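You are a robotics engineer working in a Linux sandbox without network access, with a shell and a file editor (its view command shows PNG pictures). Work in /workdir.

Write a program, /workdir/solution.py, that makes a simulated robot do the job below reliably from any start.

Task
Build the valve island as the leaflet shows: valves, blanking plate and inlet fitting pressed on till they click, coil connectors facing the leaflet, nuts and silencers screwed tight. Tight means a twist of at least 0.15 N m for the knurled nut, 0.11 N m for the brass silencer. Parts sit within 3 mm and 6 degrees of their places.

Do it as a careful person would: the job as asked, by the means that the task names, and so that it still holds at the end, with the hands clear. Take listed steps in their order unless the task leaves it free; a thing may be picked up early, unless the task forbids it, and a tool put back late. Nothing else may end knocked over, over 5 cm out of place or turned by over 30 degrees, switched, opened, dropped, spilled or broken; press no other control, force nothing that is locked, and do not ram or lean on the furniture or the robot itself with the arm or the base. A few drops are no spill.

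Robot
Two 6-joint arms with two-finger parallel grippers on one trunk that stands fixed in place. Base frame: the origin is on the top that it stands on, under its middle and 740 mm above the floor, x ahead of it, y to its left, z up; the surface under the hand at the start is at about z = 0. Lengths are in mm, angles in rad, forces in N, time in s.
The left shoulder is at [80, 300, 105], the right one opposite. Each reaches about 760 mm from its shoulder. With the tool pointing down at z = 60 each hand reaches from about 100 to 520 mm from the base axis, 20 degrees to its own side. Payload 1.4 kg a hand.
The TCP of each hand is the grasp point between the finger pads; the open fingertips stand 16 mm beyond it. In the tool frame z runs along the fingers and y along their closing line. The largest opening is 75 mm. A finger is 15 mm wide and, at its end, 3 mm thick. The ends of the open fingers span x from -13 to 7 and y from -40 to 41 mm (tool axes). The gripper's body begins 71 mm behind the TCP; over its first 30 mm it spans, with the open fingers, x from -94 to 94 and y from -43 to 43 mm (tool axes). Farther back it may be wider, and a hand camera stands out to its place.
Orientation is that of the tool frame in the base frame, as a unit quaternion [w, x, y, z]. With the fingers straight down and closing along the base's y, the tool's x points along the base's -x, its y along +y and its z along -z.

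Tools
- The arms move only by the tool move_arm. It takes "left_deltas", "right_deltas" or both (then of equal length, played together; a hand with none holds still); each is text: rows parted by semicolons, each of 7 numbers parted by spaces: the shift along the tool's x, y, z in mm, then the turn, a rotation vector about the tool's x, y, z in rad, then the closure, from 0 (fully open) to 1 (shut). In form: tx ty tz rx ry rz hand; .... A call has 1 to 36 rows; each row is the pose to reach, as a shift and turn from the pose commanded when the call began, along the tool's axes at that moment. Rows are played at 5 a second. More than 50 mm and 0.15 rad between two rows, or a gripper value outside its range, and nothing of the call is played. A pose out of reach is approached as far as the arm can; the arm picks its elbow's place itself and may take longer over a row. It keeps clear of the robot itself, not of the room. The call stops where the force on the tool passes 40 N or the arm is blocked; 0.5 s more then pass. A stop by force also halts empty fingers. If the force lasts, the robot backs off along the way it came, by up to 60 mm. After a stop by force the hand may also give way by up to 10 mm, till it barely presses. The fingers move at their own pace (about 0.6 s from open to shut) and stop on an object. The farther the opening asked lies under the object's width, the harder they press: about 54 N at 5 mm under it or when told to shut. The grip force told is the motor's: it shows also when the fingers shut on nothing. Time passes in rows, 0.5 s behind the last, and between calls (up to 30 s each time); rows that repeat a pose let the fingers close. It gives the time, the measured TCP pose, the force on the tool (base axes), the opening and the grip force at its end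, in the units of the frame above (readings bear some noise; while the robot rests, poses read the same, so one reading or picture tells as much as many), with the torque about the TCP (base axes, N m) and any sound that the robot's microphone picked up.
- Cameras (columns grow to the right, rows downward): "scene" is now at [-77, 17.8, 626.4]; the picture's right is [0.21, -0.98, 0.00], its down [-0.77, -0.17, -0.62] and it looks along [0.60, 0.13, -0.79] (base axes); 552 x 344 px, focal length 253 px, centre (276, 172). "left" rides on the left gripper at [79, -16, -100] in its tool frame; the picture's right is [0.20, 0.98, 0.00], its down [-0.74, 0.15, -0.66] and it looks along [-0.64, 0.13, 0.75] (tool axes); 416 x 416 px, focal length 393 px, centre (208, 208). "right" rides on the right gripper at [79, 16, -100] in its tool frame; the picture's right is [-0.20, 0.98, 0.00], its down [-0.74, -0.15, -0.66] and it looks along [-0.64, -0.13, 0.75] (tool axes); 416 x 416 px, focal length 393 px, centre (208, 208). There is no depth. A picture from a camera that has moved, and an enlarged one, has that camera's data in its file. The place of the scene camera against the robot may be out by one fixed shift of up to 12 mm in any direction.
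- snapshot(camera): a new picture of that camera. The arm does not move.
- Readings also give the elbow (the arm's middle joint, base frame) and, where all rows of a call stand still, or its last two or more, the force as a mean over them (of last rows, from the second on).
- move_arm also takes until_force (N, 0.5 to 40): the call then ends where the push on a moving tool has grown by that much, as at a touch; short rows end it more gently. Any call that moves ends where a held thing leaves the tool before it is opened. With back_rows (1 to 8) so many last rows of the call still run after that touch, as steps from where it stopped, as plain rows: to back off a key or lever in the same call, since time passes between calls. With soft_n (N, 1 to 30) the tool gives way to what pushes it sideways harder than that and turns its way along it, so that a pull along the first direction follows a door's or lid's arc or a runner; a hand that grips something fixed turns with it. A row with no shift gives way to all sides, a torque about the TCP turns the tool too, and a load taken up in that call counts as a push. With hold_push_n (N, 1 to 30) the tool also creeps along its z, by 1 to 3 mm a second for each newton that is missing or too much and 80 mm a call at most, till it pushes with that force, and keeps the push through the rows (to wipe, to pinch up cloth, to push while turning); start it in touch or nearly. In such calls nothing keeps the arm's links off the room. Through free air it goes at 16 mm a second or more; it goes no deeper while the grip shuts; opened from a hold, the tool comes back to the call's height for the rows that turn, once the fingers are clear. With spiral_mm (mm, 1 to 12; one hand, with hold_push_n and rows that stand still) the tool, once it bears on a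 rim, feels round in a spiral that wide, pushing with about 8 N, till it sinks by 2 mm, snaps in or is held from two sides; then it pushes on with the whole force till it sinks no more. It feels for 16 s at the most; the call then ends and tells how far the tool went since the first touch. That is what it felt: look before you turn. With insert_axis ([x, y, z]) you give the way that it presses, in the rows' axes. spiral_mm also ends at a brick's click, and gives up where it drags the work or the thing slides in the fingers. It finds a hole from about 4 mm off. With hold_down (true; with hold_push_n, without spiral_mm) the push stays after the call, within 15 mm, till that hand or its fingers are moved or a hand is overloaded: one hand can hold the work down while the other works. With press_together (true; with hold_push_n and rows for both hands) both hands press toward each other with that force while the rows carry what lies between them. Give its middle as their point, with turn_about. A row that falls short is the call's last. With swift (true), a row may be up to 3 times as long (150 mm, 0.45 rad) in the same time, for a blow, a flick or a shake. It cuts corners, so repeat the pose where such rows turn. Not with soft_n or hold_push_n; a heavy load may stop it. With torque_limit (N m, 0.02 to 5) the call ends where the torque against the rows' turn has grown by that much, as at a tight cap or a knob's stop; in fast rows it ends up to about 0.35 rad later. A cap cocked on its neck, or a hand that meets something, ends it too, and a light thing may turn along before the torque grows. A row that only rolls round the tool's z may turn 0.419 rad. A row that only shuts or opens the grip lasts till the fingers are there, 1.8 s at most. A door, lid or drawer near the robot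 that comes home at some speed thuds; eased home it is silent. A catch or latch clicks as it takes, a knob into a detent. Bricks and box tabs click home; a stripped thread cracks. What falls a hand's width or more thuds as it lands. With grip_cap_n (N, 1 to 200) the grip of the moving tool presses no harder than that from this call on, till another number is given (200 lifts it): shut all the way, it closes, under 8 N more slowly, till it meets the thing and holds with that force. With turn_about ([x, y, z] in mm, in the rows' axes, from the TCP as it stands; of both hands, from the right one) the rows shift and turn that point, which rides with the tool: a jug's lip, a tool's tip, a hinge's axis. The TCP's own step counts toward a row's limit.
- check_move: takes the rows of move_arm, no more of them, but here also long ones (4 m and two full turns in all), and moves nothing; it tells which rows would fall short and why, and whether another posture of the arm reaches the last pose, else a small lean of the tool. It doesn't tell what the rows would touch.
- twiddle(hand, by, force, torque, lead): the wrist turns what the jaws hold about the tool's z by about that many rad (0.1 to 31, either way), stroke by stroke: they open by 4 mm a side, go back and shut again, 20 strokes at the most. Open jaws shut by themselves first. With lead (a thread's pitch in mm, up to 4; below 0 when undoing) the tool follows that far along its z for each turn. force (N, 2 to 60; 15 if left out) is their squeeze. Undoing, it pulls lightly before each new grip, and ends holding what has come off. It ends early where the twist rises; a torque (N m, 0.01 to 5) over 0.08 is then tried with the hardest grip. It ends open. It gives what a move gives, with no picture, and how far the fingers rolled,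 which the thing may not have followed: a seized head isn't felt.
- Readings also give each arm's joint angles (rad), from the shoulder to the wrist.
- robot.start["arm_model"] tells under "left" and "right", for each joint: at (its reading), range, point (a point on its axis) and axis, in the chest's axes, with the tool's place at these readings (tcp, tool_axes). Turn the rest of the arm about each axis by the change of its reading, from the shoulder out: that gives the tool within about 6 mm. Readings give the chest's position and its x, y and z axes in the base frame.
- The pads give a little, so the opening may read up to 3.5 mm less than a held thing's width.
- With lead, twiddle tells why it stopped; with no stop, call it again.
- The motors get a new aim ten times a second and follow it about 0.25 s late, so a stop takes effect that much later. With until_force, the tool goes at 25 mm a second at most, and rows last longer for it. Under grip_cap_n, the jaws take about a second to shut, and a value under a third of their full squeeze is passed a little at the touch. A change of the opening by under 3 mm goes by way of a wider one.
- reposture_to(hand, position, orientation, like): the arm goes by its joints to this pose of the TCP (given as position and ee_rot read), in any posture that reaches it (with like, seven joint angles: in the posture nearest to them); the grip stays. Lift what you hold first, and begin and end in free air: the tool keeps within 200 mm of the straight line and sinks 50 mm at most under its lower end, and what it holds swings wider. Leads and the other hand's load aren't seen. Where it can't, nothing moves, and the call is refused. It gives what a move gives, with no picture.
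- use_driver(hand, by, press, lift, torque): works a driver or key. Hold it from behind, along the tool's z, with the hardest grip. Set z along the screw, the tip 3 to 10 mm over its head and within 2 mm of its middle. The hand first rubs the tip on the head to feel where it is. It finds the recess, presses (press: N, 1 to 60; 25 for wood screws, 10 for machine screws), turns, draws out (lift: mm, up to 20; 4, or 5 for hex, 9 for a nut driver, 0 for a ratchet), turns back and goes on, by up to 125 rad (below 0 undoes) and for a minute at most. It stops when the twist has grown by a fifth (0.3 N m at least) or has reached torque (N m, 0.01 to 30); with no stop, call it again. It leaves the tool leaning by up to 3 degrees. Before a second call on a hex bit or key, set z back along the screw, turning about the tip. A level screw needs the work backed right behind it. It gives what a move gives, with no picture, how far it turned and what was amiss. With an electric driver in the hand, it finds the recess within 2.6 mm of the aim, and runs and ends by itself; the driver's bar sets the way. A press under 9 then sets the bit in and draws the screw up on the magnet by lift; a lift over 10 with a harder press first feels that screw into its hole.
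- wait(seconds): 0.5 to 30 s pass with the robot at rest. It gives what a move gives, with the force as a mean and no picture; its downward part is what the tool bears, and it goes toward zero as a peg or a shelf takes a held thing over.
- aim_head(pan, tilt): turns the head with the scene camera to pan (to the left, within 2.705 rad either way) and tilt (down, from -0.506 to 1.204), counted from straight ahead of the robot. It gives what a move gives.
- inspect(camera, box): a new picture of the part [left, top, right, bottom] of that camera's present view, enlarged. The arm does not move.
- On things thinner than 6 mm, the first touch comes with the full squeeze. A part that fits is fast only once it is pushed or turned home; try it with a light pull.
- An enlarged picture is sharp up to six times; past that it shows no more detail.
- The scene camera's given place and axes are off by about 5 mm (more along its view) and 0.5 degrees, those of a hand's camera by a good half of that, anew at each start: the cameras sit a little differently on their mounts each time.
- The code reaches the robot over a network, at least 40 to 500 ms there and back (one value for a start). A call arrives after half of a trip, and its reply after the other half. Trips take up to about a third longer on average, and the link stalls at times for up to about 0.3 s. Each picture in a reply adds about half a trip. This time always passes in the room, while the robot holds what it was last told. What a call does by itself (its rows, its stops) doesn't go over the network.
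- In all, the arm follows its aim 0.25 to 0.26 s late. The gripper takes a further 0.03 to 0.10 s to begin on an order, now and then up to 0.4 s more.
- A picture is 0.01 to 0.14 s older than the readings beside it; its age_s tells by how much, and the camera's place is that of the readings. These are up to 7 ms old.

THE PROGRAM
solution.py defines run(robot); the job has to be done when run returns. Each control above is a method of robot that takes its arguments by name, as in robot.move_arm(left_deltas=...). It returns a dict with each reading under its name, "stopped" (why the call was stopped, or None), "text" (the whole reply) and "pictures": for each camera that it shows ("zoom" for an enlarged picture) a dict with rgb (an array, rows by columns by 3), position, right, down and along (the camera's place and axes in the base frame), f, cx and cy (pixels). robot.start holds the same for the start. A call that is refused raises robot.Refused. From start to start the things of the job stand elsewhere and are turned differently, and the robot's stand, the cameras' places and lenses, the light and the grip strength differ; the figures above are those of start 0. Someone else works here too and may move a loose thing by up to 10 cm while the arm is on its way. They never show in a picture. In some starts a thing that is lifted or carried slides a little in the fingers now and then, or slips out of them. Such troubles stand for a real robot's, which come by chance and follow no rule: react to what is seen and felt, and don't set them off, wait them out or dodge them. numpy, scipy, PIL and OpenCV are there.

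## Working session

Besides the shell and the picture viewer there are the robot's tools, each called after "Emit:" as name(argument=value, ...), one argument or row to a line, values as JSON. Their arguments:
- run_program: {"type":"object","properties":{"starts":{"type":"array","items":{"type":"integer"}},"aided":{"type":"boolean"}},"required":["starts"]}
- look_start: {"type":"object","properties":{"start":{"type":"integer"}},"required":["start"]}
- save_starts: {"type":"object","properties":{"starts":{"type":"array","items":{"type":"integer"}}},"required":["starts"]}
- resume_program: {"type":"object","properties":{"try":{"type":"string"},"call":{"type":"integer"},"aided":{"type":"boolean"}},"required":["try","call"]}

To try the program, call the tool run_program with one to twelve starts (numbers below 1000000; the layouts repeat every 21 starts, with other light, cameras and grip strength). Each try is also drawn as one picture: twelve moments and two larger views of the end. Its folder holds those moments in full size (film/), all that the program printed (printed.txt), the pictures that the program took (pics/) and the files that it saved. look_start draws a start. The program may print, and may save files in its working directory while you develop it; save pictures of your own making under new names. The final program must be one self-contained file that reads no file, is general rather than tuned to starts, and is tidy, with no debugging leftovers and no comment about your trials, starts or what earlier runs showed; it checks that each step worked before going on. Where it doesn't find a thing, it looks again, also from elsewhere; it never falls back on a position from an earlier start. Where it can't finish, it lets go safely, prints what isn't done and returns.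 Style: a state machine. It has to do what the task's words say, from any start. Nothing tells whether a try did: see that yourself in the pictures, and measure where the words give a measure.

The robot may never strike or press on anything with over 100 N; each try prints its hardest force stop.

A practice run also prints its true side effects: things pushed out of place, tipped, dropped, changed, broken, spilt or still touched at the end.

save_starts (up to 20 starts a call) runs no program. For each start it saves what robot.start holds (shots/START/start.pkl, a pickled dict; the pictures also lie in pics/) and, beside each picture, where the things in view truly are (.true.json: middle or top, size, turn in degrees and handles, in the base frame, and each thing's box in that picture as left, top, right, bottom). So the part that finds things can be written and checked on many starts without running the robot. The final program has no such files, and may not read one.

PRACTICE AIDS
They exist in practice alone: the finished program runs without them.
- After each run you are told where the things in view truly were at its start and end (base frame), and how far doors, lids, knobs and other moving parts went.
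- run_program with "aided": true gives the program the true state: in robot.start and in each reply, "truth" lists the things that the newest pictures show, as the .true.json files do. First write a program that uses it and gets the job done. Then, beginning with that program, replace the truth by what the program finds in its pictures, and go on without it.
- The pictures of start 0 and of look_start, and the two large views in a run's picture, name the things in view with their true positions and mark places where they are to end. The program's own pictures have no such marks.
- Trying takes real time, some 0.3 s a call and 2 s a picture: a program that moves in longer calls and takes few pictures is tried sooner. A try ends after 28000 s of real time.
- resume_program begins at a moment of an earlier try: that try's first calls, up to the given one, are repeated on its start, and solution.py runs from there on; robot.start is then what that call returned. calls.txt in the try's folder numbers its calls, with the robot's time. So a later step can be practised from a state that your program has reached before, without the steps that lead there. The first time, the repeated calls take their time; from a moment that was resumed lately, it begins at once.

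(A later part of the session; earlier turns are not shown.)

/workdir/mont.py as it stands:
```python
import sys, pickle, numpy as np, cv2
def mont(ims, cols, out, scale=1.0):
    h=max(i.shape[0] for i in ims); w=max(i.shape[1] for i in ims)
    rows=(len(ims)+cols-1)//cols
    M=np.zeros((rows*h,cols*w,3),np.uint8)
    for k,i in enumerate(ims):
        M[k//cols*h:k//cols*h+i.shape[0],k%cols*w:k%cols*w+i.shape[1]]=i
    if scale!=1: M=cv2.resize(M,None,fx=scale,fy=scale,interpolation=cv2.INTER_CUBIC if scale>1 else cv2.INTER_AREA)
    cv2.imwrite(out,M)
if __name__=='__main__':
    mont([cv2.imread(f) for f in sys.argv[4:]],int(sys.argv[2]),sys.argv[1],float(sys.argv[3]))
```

View /workdir/tmp/a.png

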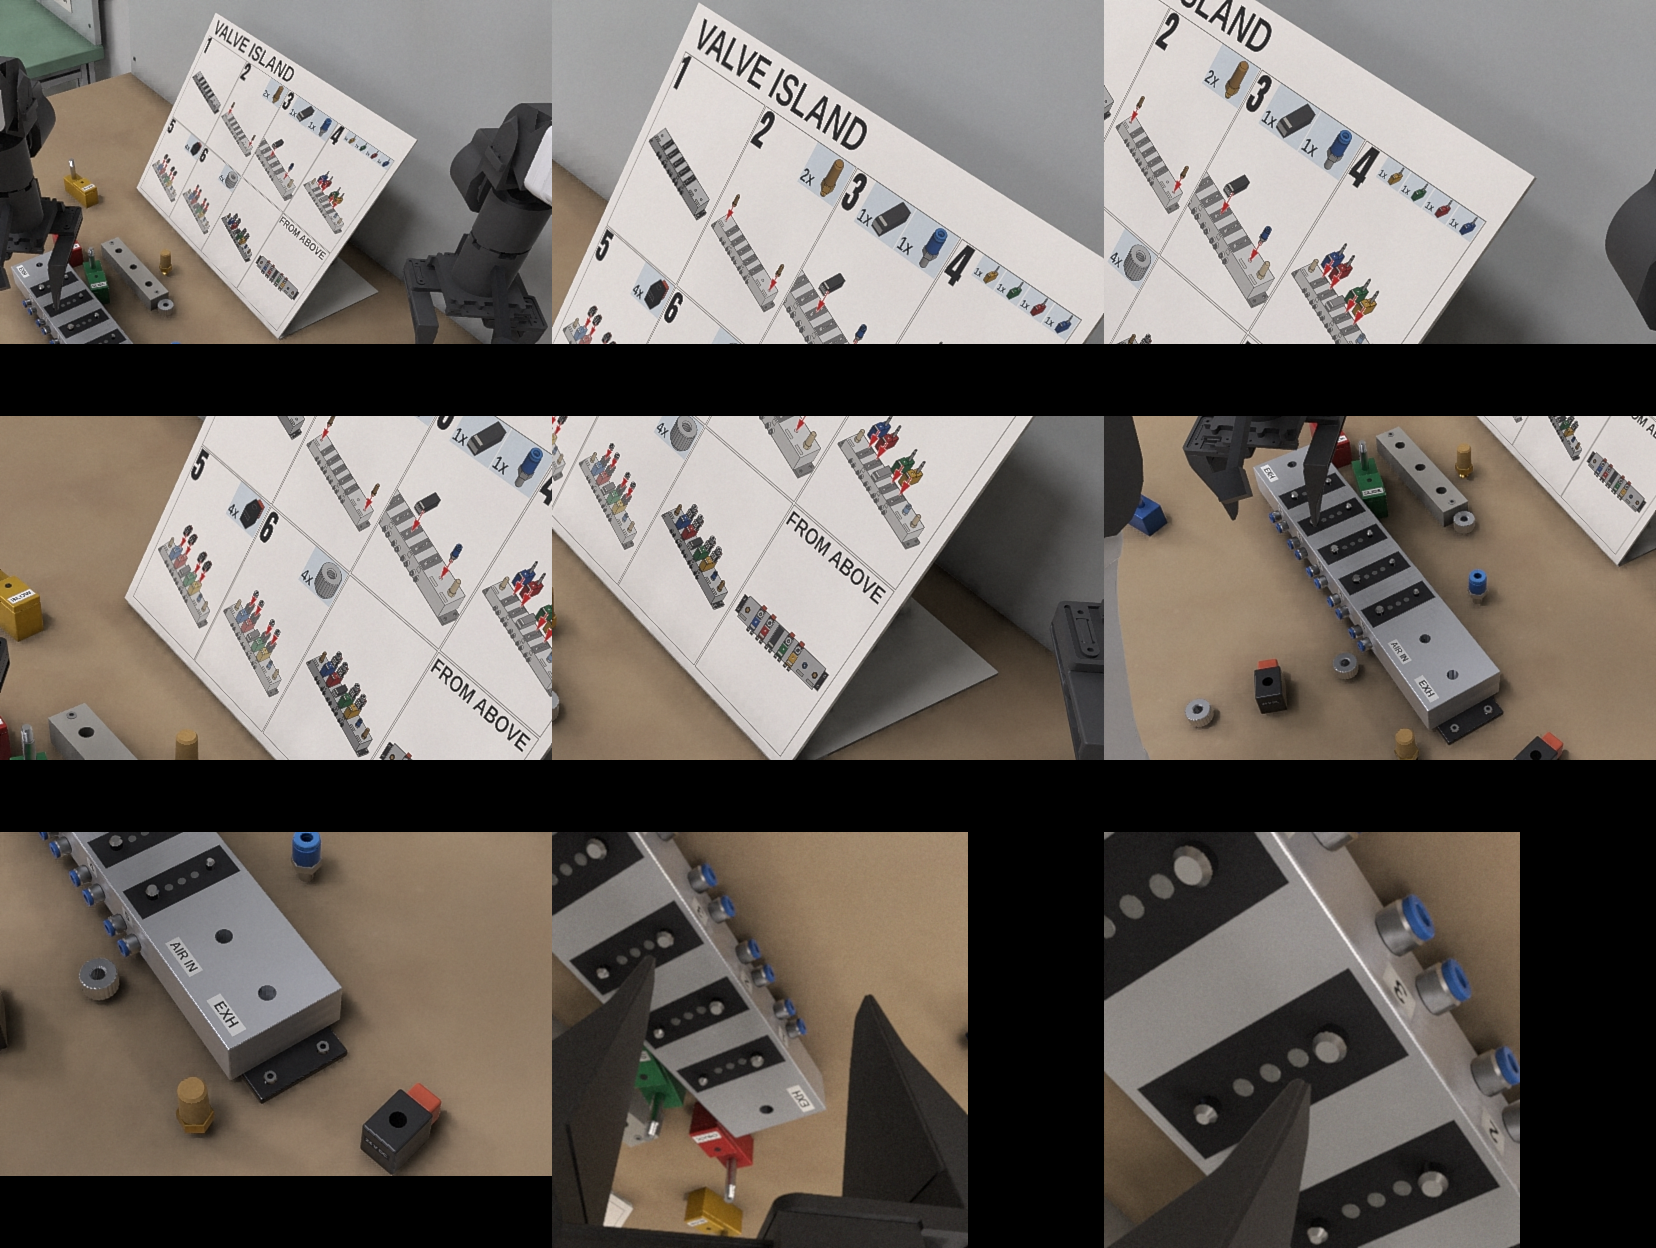

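View /workdir/runs/003_start0/film.png

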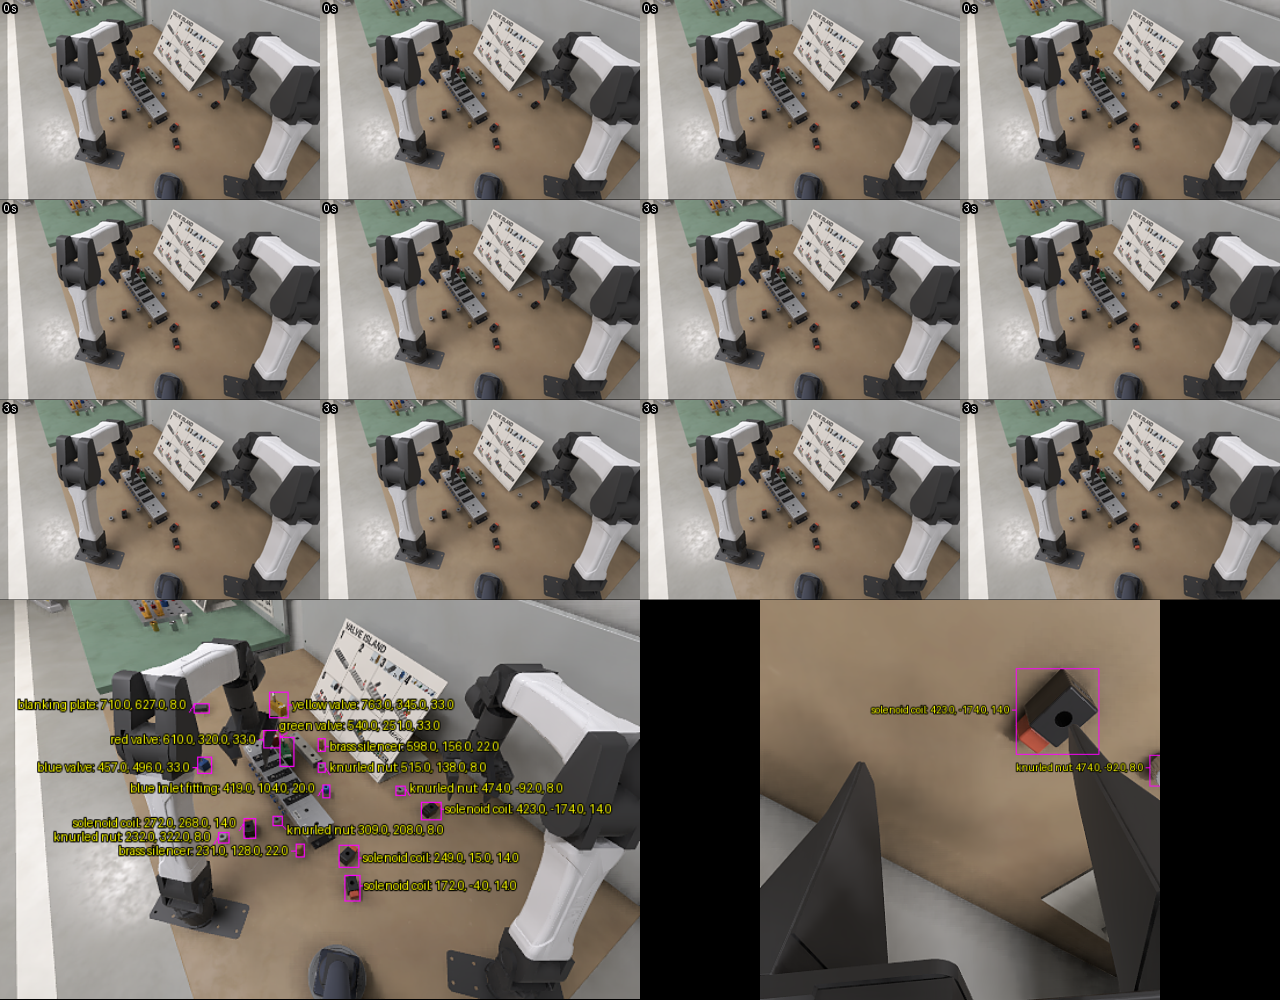

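```bash
cd /workdir
cat > t1.py <<'E'
import pickle, json, numpy as np
from scipy.spatial.transform import Rotation as Rot
np.set_printoptions(precision=3,suppress=True,linewidth=200)
for s in range(20):
    d=pickle.load(open(f'shots/{s}/start.pkl','rb'))
    T=json.load(open(f'shots/{s}/pics/000_scene.true.json'))['things']
    out=[]
    for t in sorted(T,key=lambda t:t['name']):
        c=np.array(t['centre'][:2])
        out.append((t['name'].split()[-1][:3],int(np.linalg.norm(c-[60,300])),int(np.linalg.norm(c-[60,-300]))))
    side=0 if np.mean([o[1] for o in out])<np.mean([o[2] for o in out]) else 1
    print(s,len(T),'LR'[side],' '.join(f"{o[0]}{o[1+side]}"+(f"/{o[2-side]}" if o[1+side]>480 else '') for o in out))
    print('   ',d['left_position'],d['right_position'],d['chest position'],d['pictures']['scene']['position'],d['pictures']['scene']['f'],d['pictures']['left']['f'],d['pictures']['right']['f'],d['head pan, tilt'], d['arm_model']['left']['point'][0],d['arm_model']['right']['point'][0])
d=pickle.load(open(f'shots/0/start.pkl','rb'))
for h in ('left','right'):
    m=d['arm_model'][h]
    P=np.array(m['point']);A=np.array(m['axis']);tcp=np.array(m['tcp']);Rt=np.array(m['tool_axes']).T
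    for j in range(7):
        if j==2: continue
        R=Rot.from_rotvec(-A[j]/np.linalg.norm(A[j])*m['at'][j]).as_matrix()
        p=P[j].copy()
        P[j+1:]=(P[j+1:]-p)@R.T+p; A[j+1:]=A[j+1:]@R.T; tcp=R@(tcp-p)+p; Rt=R@Rt
    print(h,'\n',np.c_[P,A],tcp,'\n',Rt)
E
python3 t1.py
```

```text
0 16 L pla727/1132 fit409 val442 sil556/705 sil242 val482/730 nut173 nut265 nut482/631 nut570/463 val550/828 coi597/384 coi323 coi341 coi214 val704/954
    [397.5, 294.5, 114.5] [388.5, -219.6, 122.1] [0.1, 0.1, 104.9] [-77.   17.8 626.4] 252.9 392.9 392.9 [0.211, 0.906] [60.0, 300.0, -40.9] [60.0, -300.0, -40.9]
1 15 L pla503/774 fit468 val622/832 sil372 sil473 val467 nut405 nut307 nut506/224 lea641/564 coi229 coi217 coi215 coi409 val566/745
    [398.4, 294.9, 116.2] [306.4, -294.8, 124.5] [-0.0, -0.1, 104.9] [-88.8  -2.  612.3] 206.1 392.9 392.9 [-0.028, 1.087] [60.0, 300.0, -40.9] [60.0, -300.0, -40.9]
2 15 R pla507/160 fit492/572 val578/279 sil173 sil396 val463 nut214 nut535/942 lea657/586 val221 coi444 coi395 coi524/847 coi511/670 val328
    [305.6, 294.9, 134.4] [397.7, -295.0, 124.8] [-0.1, 0.1, 105.0] [-83.4   0.5 617.2] 227.7 392.9 392.9 [0.007, 1.019] [60.0, 300.0, -40.9] [60.0, -300.0, -40.9]
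3 15 R pla292 fit459 val417 sil562/773 sil522/778 val444 nut566/745 nut306 nut342 lea678/673 val390 coi247 coi336 coi579/856 val203
    [388.5, 220.3, 114.8] [396.9, -295.2, 122.4] [0.0, -0.1, 105.0] [-93.2 -38.  617.4] 230.6 392.9 392.9 [-0.518, 1.016] [60.0, 300.0, -40.9] [60.0, -300.0, -40.9]
4 16 R pla301 fit493/442 val392 sil472 sil376 val389 nut544/717 nut623/790 nut427 lea635/571 val369 coi479 coi546/879 coi609/885 coi440 val136
    [306.0, 295.3, 140.7] [397.4, -294.8, 123.2] [0.2, -0.1, 105.0] [-82.2 -31.3 625.2] 248.6 392.9 392.9 [-0.382, 0.92] [60.0, 300.0, -40.9] [60.0, -300.0, -40.9]
5 16 R pla420 fit340 val438 sil202 sil370 val583/355 nut382 nut632/898 nut554/671 nut437 val257 coi678/985 coi728/995 coi396 coi513/901 val244
    [387.4, 220.6, 124.3] [397.8, -294.8, 121.9] [0.0, 0.1, 105.0] [-84.5  -6.  616.4] 215.3 392.9 392.9 [-0.079, 1.03] [60.0, 300.0, -40.9] [60.0, -300.0, -40.9]
6 15 L pla548/1077 fit179 val410 sil381 val414 nut544/496 nut484/446 nut144 lea537/873 val193 coi383 coi87 coi342 coi281 val524/1087
    [395.7, 294.0, 122.2] [399.1, -295.6, 126.2] [0.1, 0.1, 104.9] [-88.5  37.3 621.5] 209.2 392.9 392.9 [0.482, 0.965] [60.0, 300.0, -40.9] [60.0, -300.0, -40.9]
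7 16 L pla454 fit234 val441 sil579/754 sil412 val659/1005 nut200 nut485/199 nut473 nut221 val302 coi482/321 coi352 coi245 coi429 val600/922
    [397.7, 294.4, 118.0] [298.7, -243.1, 126.0] [-0.1, 0.1, 104.8] [-80.9  -1.6 619.8] 227.8 392.9 392.9 [-0.021, 0.984] [60.0, 300.0, -40.9] [60.0, -300.0, -40.9]
8 16 L pla623/1026 fit560/854 val688/939 sil509/855 sil455 val498/919 nut274 nut516/374 nut458 nut417 val266 coi223 coi279 coi144 coi381 val760/1015
    [397.8, 294.1, 117.1] [387.8, -219.6, 124.8] [-0.1, -0.0, 104.7] [-81.2  13.2 620.8] 262.4 392.9 392.9 [0.166, 0.974] [60.0, 300.0, -40.9] [60.0, -300.0, -40.9]
9 15 R pla534/258 fit392 val219 sil431 sil224 val151 nut620/799 nut373 nut534/921 lea597/574 val316 coi447 coi231 coi341 val420
    [306.1, 294.9, 126.7] [397.3, -295.3, 122.5] [-0.1, -0.3, 105.0] [-96.5 -16.1 607.5] 281.7 392.9 392.9 [-0.25, 1.155] [60.0, 300.0, -40.9] [60.0, -300.0, -40.9]
10 15 R pla420 fit206 val215 sil501/357 sil554/707 val384 nut398 nut522/878 lea653/539 val575/258 coi506/559 coi260 coi464 coi555/880 val316
    [305.4, 294.5, 123.8] [397.9, -295.1, 122.3] [0.2, 0.0, 104.9] [-82.  -23.  622.2] 228.5 392.9 392.9 [-0.286, 0.955] [60.0, 300.0, -40.9] [60.0, -300.0, -40.9]
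11 16 L pla474 fit195 val301 sil541/928 sil389 val719/1140 nut488/767 nut114 nut193 nut354 val758/1036 coi345 coi286 coi400 coi501/422 val629/930
    [187.7, 628.5, 110.1] [386.9, -219.4, 122.2] [0.2, -0.0, 105.0] [-80.6  16.9 622.1] 222.1 392.9 392.9 [0.209, 0.956] [60.0, 300.0, -40.9] [60.0, -300.0, -40.9]
12 16 L pla504/897 fit421 val372 sil646/945 sil409 val591/865 nut335 nut439 nut382 nut332 val272 coi249 coi192 coi370 coi548/337 val757/1103
    [172.1, 530.2, 122.4] [387.2, -219.6, 122.5] [0.1, -0.1, 105.0] [-90.4  36.6 619.4] 230.1 392.9 392.9 [0.483, 0.991] [60.0, 300.0, -40.9] [60.0, -300.0, -40.9]
13 15 R pla290 fit230 val417 sil470 sil433 val329 nut411 nut168 lea608/563 val182 coi439 coi340 coi537/825 coi632/914 val466
    [305.8, 294.5, 134.5] [398.3, -294.9, 121.8] [-0.1, 0.0, 105.1] [-92.8 -19.  611. ] 211.7 392.9 392.9 [-0.276, 1.103] [60.0, 300.0, -40.9] [60.0, -300.0, -40.9]
14 15 L pla755/1127 fit384 sil280 sil368 val626/854 nut180 nut442 nut248 nut277 lea551/586 val616/946 coi183 coi128 coi298 coi287
    [397.7, 294.3, 117.4] [298.7, -241.4, 125.5] [-0.0, 0.1, 105.0] [-77.   34.5 633.4] 220.5 392.9 392.9 [0.394, 0.826] [60.0, 300.0, -40.9] [60.0, -300.0, -40.9]
15 15 R pla223 fit346 val536/242 sil444 sil197 val103 nut502/798 nut302 nut542/775 nut451 lea616/547 val447 coi284 coi203 val431
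    [306.5, 295.2, 136.1] [397.9, -294.6, 121.7] [-0.0, 0.2, 105.1] [-77.3  -8.3 624.3] 211.9 392.9 392.9 [-0.099, 0.93] [60.0, 300.0, -40.9] [60.0, -300.0, -40.9]
16 16 L pla627/1015 fit318 val487/785 sil491/922 sil240 val409 nut309 nut421 nut357 nut83 val226 coi426 coi168 coi95 coi303 val325
    [186.3, 629.0, 108.3] [302.6, -243.0, 300.4] [0.0, -0.0, 105.1] [-103.2   52.2  617.7] 217.1 392.9 392.9 [0.744, 1.012] [60.0, 300.0, -40.9] [60.0, -300.0, -40.9]
17 16 R pla410 fit210 val393 sil258 sil511/750 val259 nut437 nut629/841 nut230 nut395 val501/218 coi392 coi551/735 coi291 coi493/885 val382
    [291.7, 375.0, 116.4] [398.3, -294.5, 121.6] [-0.0, 0.1, 105.0] [-94.2  -5.6 607.9] 240.0 392.9 392.9 [-0.086, 1.148] [60.0, 300.0, -40.9] [60.0, -300.0, -40.9]
18 15 R pla455 fit492/438 val489/327 sil449 sil514/803 val232 nut405 nut260 lea635/545 val175 coi426 coi533/708 coi712/931 coi656/786 val369
    [306.5, 294.9, 141.9] [398.2, -294.5, 121.6] [0.1, 0.1, 104.9] [-84.8 -12.6 616.7] 219.5 392.9 392.9 [-0.166, 1.025] [60.0, 300.0, -40.9] [60.0, -300.0, -40.9]
19 16 R pla471 fit225 val457 sil489/637 sil482/463 val164 nut498/355 nut708/905 nut521/729 lea660/519 val374 coi697/818 coi469 coi557/663 coi233 val400
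    [298.9, 242.2, 127.5] [397.4, -294.7, 121.9] [-0.1, 0.1, 105.1] [-82.   -5.9 618.9] 266.6 392.9 392.9 [-0.075, 0.998] [60.0, 300.0, -40.9] [60.0, -300.0, -40.9]
left 
 [[ 60.    300.    -40.9     0.      0.     -1.   ]
 [ 80.001 299.988   0.     -0.      1.      0.   ]
 [ 80.001 299.988   0.      0.      0.      0.   ]
 [ 79.943 299.945 264.023  -0.      1.     -0.   ]
 [ 19.927 299.913 509.103  -0.      1.     -0.   ]
 [-19.494 299.975 583.12   -1.     -0.      0.   ]
 [ 19.97  264.681 583.158  -0.      1.     -0.   ]] [ 63.938 133.712 583.19 ] 
 [[ 1. -0.  0.]
 [-0.  0. -1.]
 [ 0.  1.  0.]]
right 
 [[  60.    -300.     -40.9      0.       0.       1.   ]
 [  80.024 -300.026    0.       0.       1.       0.   ]
 [  80.024 -300.026    0.       0.       0.       0.   ]
 [  80.007 -299.978  264.01     0.       1.       0.   ]
 [  19.92  -300.001  509.004    0.       1.       0.   ]
 [ -19.611 -299.952  583.072    1.      -0.       0.   ]
 [  19.922 -264.708  583.128    0.       1.      -0.   ]] [  63.908 -133.663  583.083] 
 [[ 1.  0.  0.]
 [-0. -0.  1.]
 [ 0. -1. -0.]]
```

```bash
cd /workdir; cat > t2.py <<'E'
import pickle, json, numpy as np, cv2
from mont import mont
ims=[]
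for s in range(20):
    d=pickle.load(open(f'shots/{s}/start.pkl','rb'))
    T=json.load(open(f'shots/{s}/pics/000_scene.true.json'))['things']
    for t in T:
        if 'leaf' in t['name']: print(s,t)
    p=d['pictures']['scene']
    k=3.0
    xs=1000-np.arange(420)*k; ys=900-np.arange(600)*k
    X,Y=np.meshgrid(xs,ys,indexing='ij')
    P=np.stack([X,Y,0*X],-1)-p['position']
    z=P@p['along']; u=p['cx']+p['f']*(P@p['right'])/z-.5; v=p['cy']+p['f']*(P@p['down'])/z-.5
    im=cv2.remap(p['rgb'][...,::-1],u.astype('f4'),v.astype('f4'),cv2.INTER_CUBIC)
    for y in (300,-300):
        cv2.circle(im,(int((900-y)/k),int((1000-60)/k)),int(480/k),(0,255,255),1)
    for t in T:
        c=t['centre']; cv2.circle(im,(int((900-c[1])/k),int((1000-c[0])/k)),3,(255,0,255),1)
    cv2.putText(im,str(s),(5,20),0,.7,(255,255,255),2)
    ims.append(im)
mont(ims[:9],3,'tmp/a.png');mont(ims[9:18],3,'tmp/b.png')
E
python3 t2.py
```

```text
1 {'name': 'leaflet', 'centre': [579.0, -77.0, 133.0], 'size': [420.0, 193.0, 265.0], 'yaw': -132.0, 'tilt': 0, 'foot_top_z': [0.0, 265.0], 'box': [237, 1, 363, 137]}
2 {'name': 'leaflet', 'centre': [601.0, 73.0, 133.0], 'size': [420.0, 193.0, 265.0], 'yaw': -42.0, 'tilt': 0, 'foot_top_z': [0.0, 265.0], 'box': [185, 6, 313, 151]}
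3 {'name': 'leaflet', 'centre': [666.0, 6.0, 133.0], 'size': [420.0, 193.0, 265.0], 'yaw': -50.0, 'tilt': 0, 'foot_top_z': [0.0, 265.0], 'box': [50, 8, 214, 166]}
4 {'name': 'leaflet', 'centre': [581.0, 64.0, 133.0], 'size': [420.0, 193.0, 265.0], 'yaw': -47.0, 'tilt': 0, 'foot_top_z': [0.0, 265.0], 'box': [64, 41, 236, 208]}
6 {'name': 'leaflet', 'centre': [589.0, 395.0, 133.0], 'size': [420.0, 193.0, 265.0], 'yaw': -93.0, 'tilt': 0, 'foot_top_z': [0.0, 265.0], 'box': [233, 33, 336, 143]}
9 {'name': 'leaflet', 'centre': [563.0, 23.0, 133.0], 'size': [420.0, 193.0, 265.0], 'yaw': -48.0, 'tilt': 0, 'foot_top_z': [0.0, 265.0], 'box': [79, 0, 274, 126]}
10 {'name': 'leaflet', 'centre': [566.0, 113.0, 133.0], 'size': [420.0, 193.0, 265.0], 'yaw': -45.0, 'tilt': 0, 'foot_top_z': [0.0, 265.0], 'box': [89, 37, 243, 194]}
13 {'name': 'leaflet', 'centre': [562.0, 44.0, 133.0], 'size': [420.0, 193.0, 265.0], 'yaw': -42.0, 'tilt': 0, 'foot_top_z': [0.0, 265.0], 'box': [122, 0, 263, 152]}
14 {'name': 'leaflet', 'centre': [543.0, 33.0, 133.0], 'size': [420.0, 193.0, 265.0], 'yaw': -144.0, 'tilt': 0, 'foot_top_z': [0.0, 265.0], 'box': [297, 83, 413, 225]}
15 {'name': 'leaflet', 'centre': [555.0, 67.0, 133.0], 'size': [420.0, 193.0, 265.0], 'yaw': -48.0, 'tilt': 0, 'foot_top_z': [0.0, 265.0], 'box': [166, 56, 295, 188]}
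18 {'name': 'leaflet', 'centre': [563.0, 89.0, 133.0], 'size': [420.0, 193.0, 265.0], 'yaw': -46.0, 'tilt': 0, 'foot_top_z': [0.0, 265.0], 'box': [125, 16, 275, 168]}
19 {'name': 'leaflet', 'centre': [554.0, 139.0, 133.0], 'size': [420.0, 193.0, 265.0], 'yaw': -45.0, 'tilt': 0, 'foot_top_z': [0.0, 265.0], 'box': [137, 0, 279, 174]}
```

View /workdir/tmp/a.png

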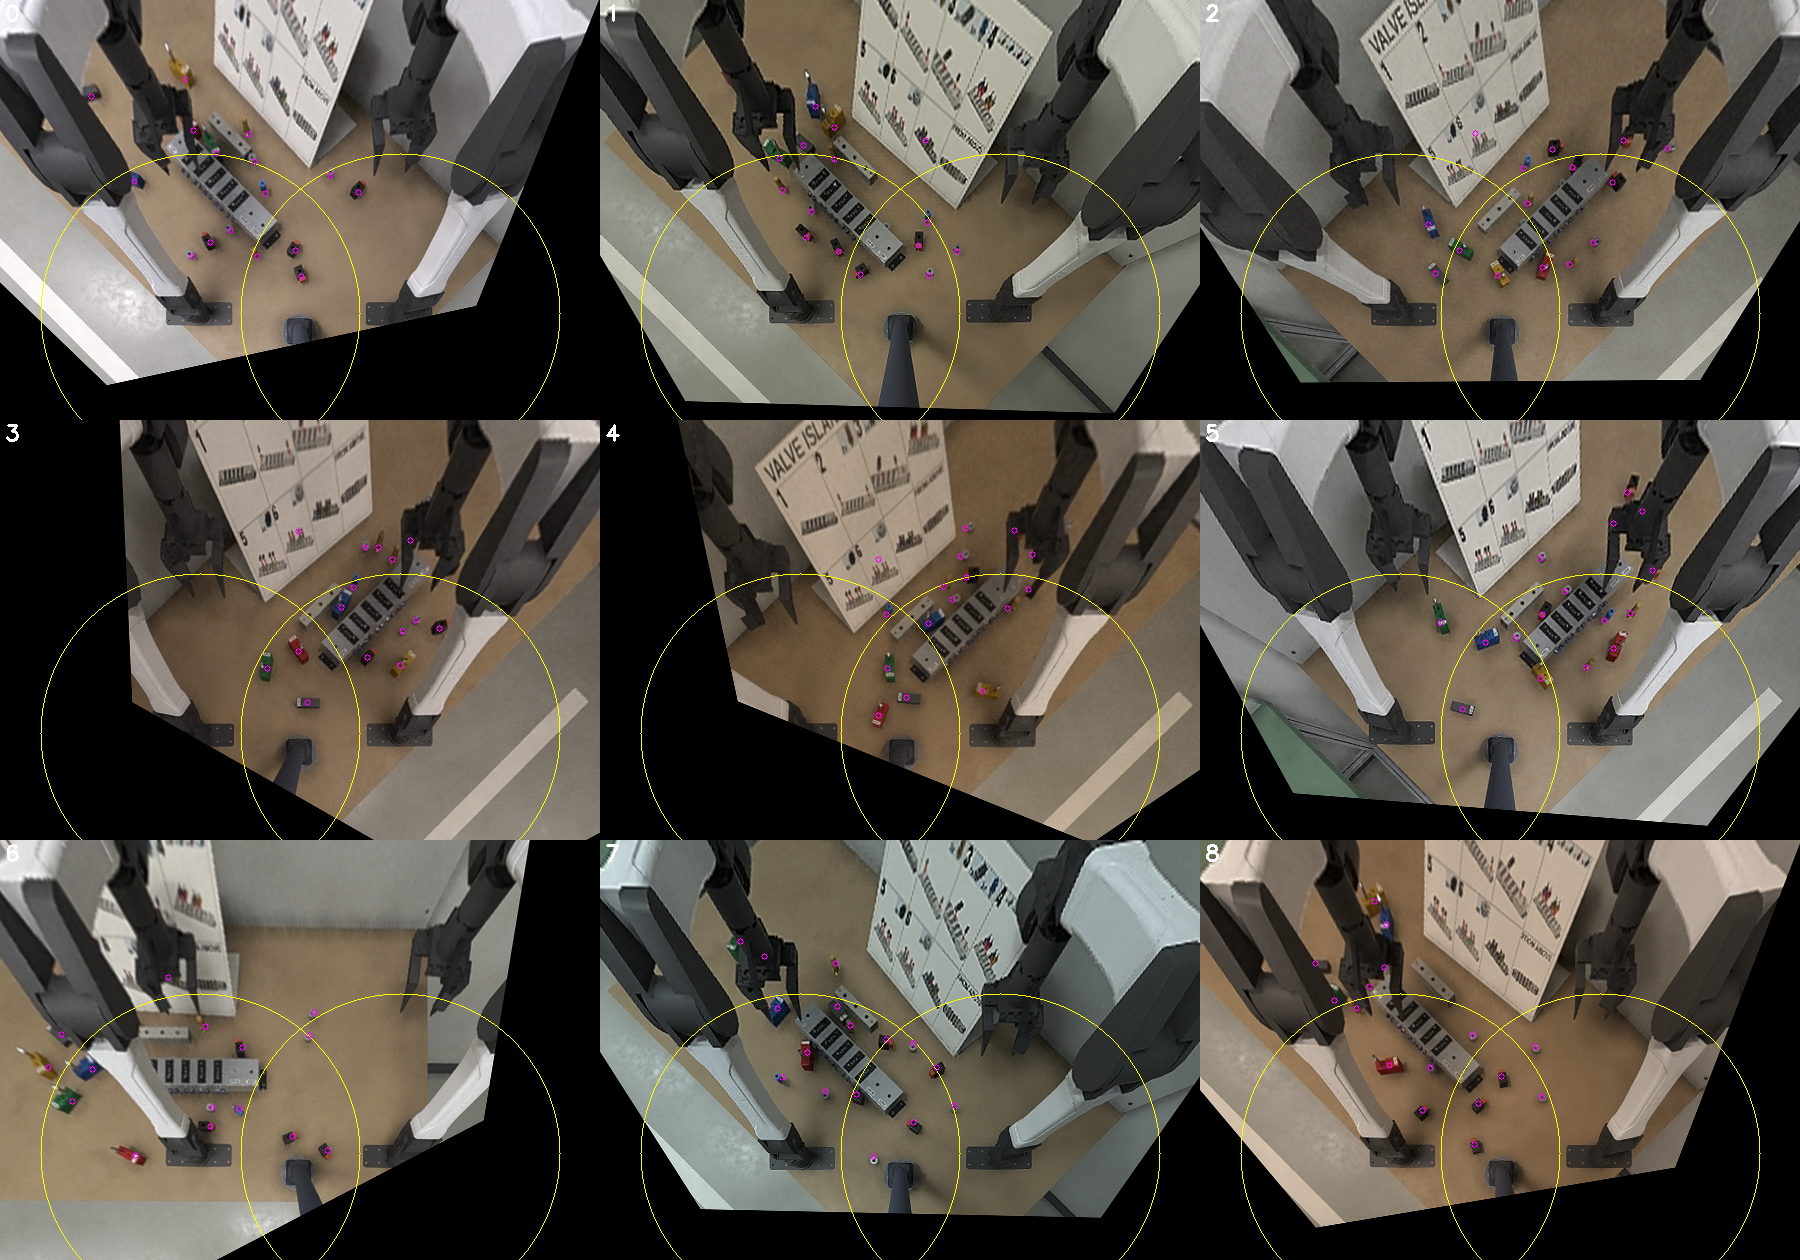

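```bash
cd /workdir; cat > solution.py <<'E'
import numpy as np, cv2, time, os, sys
def show(tag,r,t):
    print('##',tag,'%.2fs'%(time.time()-t), list(r['pictures'].keys()) if 'pictures' in r else None, type(r.get('pictures')))
    print('\n'.join(l for l in r['text'].split('\n') if not l.startswith(('right_','chest','head'))))
def run(robot):
    t=time.time(); r=robot.move_arm(left_deltas='0 0 -25 0 0 0 0;0 0 -50 0 0 0 0'); show('up',r,t)
    t=time.time(); r=robot.move_arm(left_deltas=';'.join(f'{5*i} 0 0 0 0 0 0' for i in range(1,21))); show('in',r,t)
    t=time.time(); a=r['pictures']['left']['rgb']; print(type(a),type(r['pictures']['left']),time.time()-t)
    t=time.time(); r=robot.wait(seconds=2); show('wait',r,t)
    t=time.time(); r=robot.snapshot(camera='left'); show('snap',r,t)
    t=time.time(); r=robot.check_move(left_deltas='100 0 100 0 0 0 0;150 0 130 0 0 0 0;200 0 130 0 0 0 0;-400 0 0 0 0 0 0'); show('check',r,t)
    t=time.time(); r=robot.aim_head(pan=0.6,tilt=0.8); show('head',r,t)
    t=time.time(); r=robot.aim_head(pan=-0.45,tilt=0.72); show('head',r,t)
    t=time.time(); r=robot.inspect(camera='scene',box=[200,110,352,234]); show('insp',r,t)
    for k in range(3):
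        t=time.time(); r=robot.move_arm(right_deltas=';'.join(f'{10*i*(k==0)} 0 {-5*i*(k==0)} 0 0 {(.157 if k==0 else -.157)*i} 0' for i in range(1,11))); print(time.time()-t,r['right_position'],r['stopped'])
        r=robot.inspect(camera='scene',box=[220,100,372,244])
E
```

```text
(no output)
```

Emit:
run_program(
  starts=[0],
)

```text
start 0: the program crashed; ended at 6 s after 2 calls; force stops 0; side effects: none; picture: runs/004_start0/film.png
truly, at the start (base frame, mm): solenoid coil middle [423.0, -174.0, 14.0], turned -135.0 degrees; solenoid coil middle [172.0, -4.0, 14.0], turned 114.0 degrees; solenoid coil middle [249.0, 15.0, 14.0], turned -122.0 degrees; solenoid coil middle [272.0, 268.0, 14.0], turned -67.0 degrees; blue valve middle [457.0, 496.0, 33.0], turned 158.0 degrees; knurled nut middle [232.0, 322.0, 8.0], turned 46.0 degrees; red valve middle [610.0, 320.0, 33.0], turned -50.0 degrees; knurled nut middle [309.0, 208.0, 8.0], turned 35.0 degrees; green valve middle [540.0, 251.0, 33.0], turned -62.0 degrees; knurled nut middle [515.0, 138.0, 8.0], turned -131.0 degrees; yellow valve middle [763.0, 345.0, 33.0], turned -39.0 degrees; knurled nut middle [474.0, -92.0, 8.0], turned 6.0 degrees; brass silencer middle [598.0, 156.0, 22.0], turned -117.0 degrees; brass silencer middle [231.0, 128.0, 22.0], turned 132.0 degrees; blue inlet fitting middle [419.0, 104.0, 20.0], turned 62.0 degrees; blanking plate middle [710.0, 627.0, 8.0], turned -162.0 degrees
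truly, at the end (base frame, mm): solenoid coil middle [423.0, -174.0, 14.0], turned -135.0 degrees; solenoid coil middle [172.0, -4.0, 14.0], turned 114.0 degrees; solenoid coil middle [249.0, 15.0, 14.0], turned -122.0 degrees; solenoid coil middle [272.0, 268.0, 14.0], turned -67.0 degrees; blue valve middle [457.0, 496.0, 33.0], turned 158.0 degrees; knurled nut middle [232.0, 322.0, 8.0], turned 46.0 degrees; red valve middle [610.0, 320.0, 33.0], turned -50.0 degrees; knurled nut middle [309.0, 208.0, 8.0], turned 35.0 degrees; green valve middle [540.0, 251.0, 33.0], turned -62.0 degrees; knurled nut middle [515.0, 138.0, 8.0], turned -131.0 degrees; yellow valve middle [763.0, 345.0, 33.0], turned -39.0 degrees; knurled nut middle [474.0, -92.0, 8.0], turned 6.0 degrees; brass silencer middle [598.0, 156.0, 22.0], turned -117.0 degrees; brass silencer middle [231.0, 128.0, 22.0], turned 132.0 degrees; blue inlet fitting middle [419.0, 104.0, 20.0], turned 62.0 degrees; blanking plate middle [710.0, 627.0, 8.0], turned -162.0 degrees
## up 0.98s [] <class 'dict'>
time_s: 1.0
left_position: [398.1, 294.1, 151.2]
left_ee_rot: [0.003, -0.001, 1.0, -0.006]
left_ft_force: [-2.4, 1.3, -1.4]
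left_moment: [0.0, 0.01, 0.02]
left_gripper_width: 75.0
left_grasp_force: 0.1
left_joint angles: [0.01, 0.443, 0.0, 1.175, 1.517, 1.559, 0.012]
left_elbow: [193.0, 299.1, 343.0]
left hand out of reach, approached as far as the arm can: row 2 (row 2: joint 4 at its end (1 is at the shoulder); short by 16.0 mm and 0.0 rad)
left joints allow a turn about the tool's z of: [2.094, -2.094]
## in 3.58s [] <class 'dict'>
time_s: 5.7
left_position: [298.5, 293.5, 147.8]
left_ee_rot: [-0.013, 0.0, 1.0, -0.006]
left_ft_force: [1.8, -0.9, 0.2]
left_moment: [-0.01, 0.02, 0.03]
left_gripper_width: 75.0
left_grasp_force: 0.1
left_joint angles: [0.016, 0.065, 0.0, 1.674, 1.429, 1.559, 0.016]
left_elbow: [97.1, 299.0, 368.0]
left joints allow a turn about the tool's z of: [2.094, -2.094]
Traceback (most recent call last):
  File "solution.py", line 8, in run
    t=time.time(); a=r['pictures']['left']['rgb']; print(type(a),type(r['pictures']['left']),time.time()-t)
                     ~~~~~~~~~~~~~^^^^^^^^
KeyError: 'left'
```

```bash
cd /workdir; cat > solution.py <<'E'
import numpy as np, cv2, time, os, sys
def show(tag,r,t):
    print('##',tag,'%.2fs'%(time.time()-t), list(r['pictures'].keys()) if 'pictures' in r else None, time.time()%1000, file=F)
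    print('\n'.join(l for l in r['text'].split('\n') if not l.startswith(('right_','chest'))),file=F,flush=True)
F=open('log.txt','w')
def run(robot):
    t=time.time(); r=robot.move_arm(left_deltas=';'.join(f'{5*i} 0 0 0 0 0 0' for i in range(1,21))); show('in',r,t)
    t=time.time(); r=robot.wait(seconds=10); show('wait',r,t)
    t=time.time(); r=robot.snapshot(camera='left'); show('snap',r,t)
    t=time.time(); r=robot.snapshot(camera='left'); show('snap',r,t)
    t=time.time(); r=robot.check_move(left_deltas='100 0 100 0 0 0 0;120 0 100 0 0 0 0;150 0 100 0 0 0 0;-400 0 0 0 0 0 0'); show('check',r,t)
    t=time.time(); r=robot.aim_head(pan=0.6,tilt=0.8); show('head',r,t)
    t=time.time(); r=robot.aim_head(pan=-0.45,tilt=0.72); show('head',r,t)
    t=time.time(); r=robot.inspect(camera='scene',box=[200,110,352,234]); show('insp',r,t)
    t=time.time()
    while time.time()-t<3: pass
    t=time.time(); r=robot.wait(seconds=0.5); show('wait',r,t)
    print(os.getloadavg(),file=F,flush=True)
E
```

```text
(no output)
```

Emit:
run_program(
  starts=[0,1,2,3],
)

```text
start 0: the program ran to its end; ended at 24 s after 9 calls; force stops 0; side effects: none; picture: runs/005_start0/film.png
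truly, at the start (base frame, mm): solenoid coil middle [423.0, -174.0, 14.0], turned -135.0 degrees; solenoid coil middle [172.0, -4.0, 14.0], turned 114.0 degrees; solenoid coil middle [249.0, 15.0, 14.0], turned -122.0 degrees; solenoid coil middle [272.0, 268.0, 14.0], turned -67.0 degrees; blue valve middle [457.0, 496.0, 33.0], turned 158.0 degrees; knurled nut middle [232.0, 322.0, 8.0], turned 46.0 degrees; red valve middle [610.0, 320.0, 33.0], turned -50.0 degrees; knurled nut middle [309.0, 208.0, 8.0], turned 35.0 degrees; green valve middle [540.0, 251.0, 33.0], turned -62.0 degrees; knurled nut middle [515.0, 138.0, 8.0], turned -131.0 degrees; yellow valve middle [763.0, 345.0, 33.0], turned -39.0 degrees; knurled nut middle [474.0, -92.0, 8.0], turned 6.0 degrees; brass silencer middle [598.0, 156.0, 22.0], turned -117.0 degrees; brass silencer middle [231.0, 128.0, 22.0], turned 132.0 degrees; blue inlet fitting middle [419.0, 104.0, 20.0], turned 62.0 degrees; blanking plate middle [710.0, 627.0, 8.0], turned -162.0 degrees
truly, at the end (base frame, mm): solenoid coil middle [423.0, -174.0, 14.0], turned -135.0 degrees; solenoid coil middle [172.0, -4.0, 14.0], turned 114.0 degrees; solenoid coil middle [249.0, 15.0, 14.0], turned -122.0 degrees; solenoid coil middle [272.0, 268.0, 14.0], turned -67.0 degrees; red valve middle [610.0, 320.0, 33.0], turned -50.0 degrees; knurled nut middle [309.0, 208.0, 8.0], turned 35.0 degrees; green valve middle [540.0, 251.0, 33.0], turned -62.0 degrees; knurled nut middle [515.0, 138.0, 8.0], turned -131.0 degrees; yellow valve middle [763.0, 345.0, 33.0], turned -39.0 degrees; knurled nut middle [474.0, -92.0, 8.0], turned 6.0 degrees; brass silencer middle [598.0, 156.0, 22.0], turned -117.0 degrees; brass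 silencer middle [231.0, 128.0, 22.0], turned 132.0 degrees; blue inlet fitting middle [419.0, 104.0, 20.0], turned 62.0 degrees; leaflet middle [713.0, 40.0, 133.0], turned -138.0 degrees

start 1: the program ran to its end; ended at 23 s after 9 calls; force stops 0; side effects: none; picture: runs/005_start1/film.png
truly, at the start (base frame, mm): solenoid coil middle [289.0, 282.0, 14.0], turned 140.0 degrees; solenoid coil middle [245.0, 185.0, 14.0], turned 115.0 degrees; solenoid coil middle [176.0, 118.0, 14.0], turned 34.0 degrees; solenoid coil middle [263.0, -56.0, 14.0], turned 88.0 degrees; blue valve middle [681.0, 254.0, 33.0], turned -92.0 degrees; knurled nut middle [175.0, -89.0, 8.0], turned 68.0 degrees; knurled nut middle [366.0, 266.0, 8.0], turned 86.0 degrees; green valve middle [524.0, 361.0, 33.0], turned 147.0 degrees; knurled nut middle [245.0, -172.0, 8.0], turned 66.0 degrees; yellow valve middle [617.0, 196.0, 33.0], turned 46.0 degrees; brass silencer middle [429.0, 352.0, 22.0], turned 9.0 degrees; brass silencer middle [522.0, 197.0, 22.0], turned 56.0 degrees; blue inlet fitting middle [332.0, -81.0, 20.0], turned -78.0 degrees; blanking plate middle [563.0, 289.0, 8.0], turned 140.0 degrees; leaflet middle [579.0, -77.0, 133.0], turned -132.0 degrees
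truly, at the end (base frame, mm): solenoid coil middle [289.0, 282.0, 14.0], turned 140.0 degrees; solenoid coil middle [245.0, 185.0, 14.0], turned 115.0 degrees; solenoid coil middle [176.0, 118.0, 14.0], turned 34.0 degrees; solenoid coil middle [263.0, -56.0, 14.0], turned 88.0 degrees; blue valve middle [681.0, 254.0, 33.0], turned -92.0 degrees; knurled nut middle [175.0, -89.0, 8.0], turned 68.0 degrees; red valve middle [738.0, 484.0, 33.0], turned -38.0 degrees; knurled nut middle [366.0, 266.0, 8.0], turned 86.0 degrees; green valve middle [524.0, 361.0, 33.0], turned 147.0 degrees; knurled nut middle [245.0, -172.0, 8.0], turned 66.0 degrees; yellow valve middle [617.0, 196.0, 33.0], turned 46.0 degrees; knurled nut middle [309.0, 40.0, 8.0], turned -14.0 degrees; brass silencer middle [429.0, 352.0, 22.0], turned 9.0 degrees; brass silencer middle [522.0, 197.0, 22.0], turned 56.0 degrees; blue inlet fitting middle [332.0, -81.0, 20.0], turned -78.0 degrees; blanking plate middle [563.0, 289.0, 8.0], turned 140.0 degrees

start 2: the program ran to its end; ended at 27 s after 9 calls; force stops 0; side effects: none; picture: runs/005_start2/film.png
truly, at the start (base frame, mm): solenoid coil middle [497.0, -218.0, 14.0], turned 74.0 degrees; solenoid coil middle [454.0, -338.0, 14.0], turned -53.0 degrees; solenoid coil middle [580.0, -369.0, 14.0], turned 90.0 degrees; solenoid coil middle [551.0, -157.0, 14.0], turned -170.0 degrees; blue valve middle [326.0, 214.0, 33.0], turned -71.0 degrees; red valve middle [199.0, -127.0, 33.0], turned 70.0 degrees; knurled nut middle [274.0, -280.0, 8.0], turned 128.0 degrees; green valve middle [249.0, 123.0, 33.0], turned 152.0 degrees; yellow valve middle [175.0, 8.0, 33.0], turned 123.0 degrees; knurled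 nut middle [556.0, -502.0, 8.0], turned 42.0 degrees; brass silencer middle [208.0, -209.0, 22.0], turned -41.0 degrees; brass silencer middle [391.0, -81.0, 22.0], turned -156.0 degrees; blue inlet fitting middle [496.0, -71.0, 20.0], turned 44.0 degrees; blanking plate middle [179.0, 193.0, 8.0], turned 130.0 degrees; leaflet middle [601.0, 73.0, 133.0], turned -42.0 degrees
truly, at the end (base frame, mm): solenoid coil middle [497.0, -218.0, 14.0], turned 74.0 degrees; solenoid coil middle [454.0, -338.0, 14.0], turned -53.0 degrees; solenoid coil middle [580.0, -369.0, 14.0], turned 90.0 degrees; solenoid coil middle [551.0, -157.0, 14.0], turned -170.0 degrees; blue valve middle [326.0, 214.0, 33.0], turned -71.0 degrees; red valve middle [199.0, -127.0, 33.0], turned 70.0 degrees; knurled nut middle [274.0, -280.0, 8.0], turned 128.0 degrees; green valve middle [249.0, 123.0, 33.0], turned 152.0 degrees; knurled nut middle [446.0, -177.0, 8.0], turned 106.0 degrees; yellow valve middle [175.0, 8.0, 33.0], turned 123.0 degrees; knurled nut middle [556.0, -502.0, 8.0], turned 42.0 degrees; brass silencer middle [208.0, -209.0, 22.0], turned -41.0 degrees; brass silencer middle [391.0, -81.0, 22.0], turned -156.0 degrees; blue inlet fitting middle [496.0, -71.0, 20.0], turned 44.0 degrees; blanking plate middle [179.0, 193.0, 8.0], turned 130.0 degrees; leaflet middle [601.0, 73.0, 133.0], turned -42.0 degrees

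start 3: the program ran to its end; ended at 23 s after 9 calls; force stops 0; side effects: none; picture: runs/005_start3/film.png
truly, at the start (base frame, mm): solenoid coil middle [288.0, -203.0, 14.0], turned -138.0 degrees; solenoid coil middle [376.0, -417.0, 14.0], turned -169.0 degrees; solenoid coil middle [639.0, -331.0, 14.0], turned -78.0 degrees; blue valve middle [438.0, -123.0, 33.0], turned 55.0 degrees; red valve middle [305.0, 4.0, 33.0], turned 126.0 degrees; knurled nut middle [617.0, -195.0, 8.0], turned 168.0 degrees; green valve middle [256.0, 99.0, 33.0], turned 81.0 degrees; knurled nut middle [366.0, -306.0, 8.0], turned -54.0 degrees; yellow valve middle [263.0, -302.0, 33.0], turned 44.0 degrees; knurled nut middle [399.0, -346.0, 8.0], turned 133.0 degrees; brass silencer middle [619.0, -234.0, 22.0], turned -147.0 degrees; brass silencer middle [582.0, -278.0, 22.0], turned -29.0 degrees; blue inlet fitting middle [498.0, -161.0, 20.0], turned -157.0 degrees; blanking plate middle [153.0, -23.0, 8.0], turned 179.0 degrees; leaflet middle [666.0, 6.0, 133.0], turned -50.0 degrees
truly, at the end (base frame, mm): solenoid coil middle [288.0, -203.0, 14.0], turned -138.0 degrees; solenoid coil middle [376.0, -417.0, 14.0], turned -169.0 degrees; solenoid coil middle [639.0, -331.0, 14.0], turned -78.0 degrees; solenoid coil middle [551.0, -442.0, 14.0], turned 14.0 degrees; blue valve middle [438.0, -123.0, 33.0], turned 55.0 degrees; knurled nut middle [759.0, -385.0, 8.0], turned 104.0 degrees; red valve middle [305.0, 4.0, 33.0], turned 126.0 degrees; knurled nut middle [617.0, -195.0, 8.0], turned 168.0 degrees; green valve middle [256.0, 99.0, 33.0], turned 81.0 degrees; knurled nut middle [366.0, -306.0, 8.0], turned -54.0 degrees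; yellow valve middle [263.0, -302.0, 33.0], turned 44.0 degrees; knurled nut middle [399.0, -346.0, 8.0], turned 133.0 degrees; brass silencer middle [619.0, -234.0, 22.0], turned -147.0 degrees; brass silencer middle [582.0, -278.0, 22.0], turned -29.0 degrees; blue inlet fitting middle [498.0, -161.0, 20.0], turned -157.0 degrees; blanking plate middle [153.0, -23.0, 8.0], turned 179.0 degrees
```

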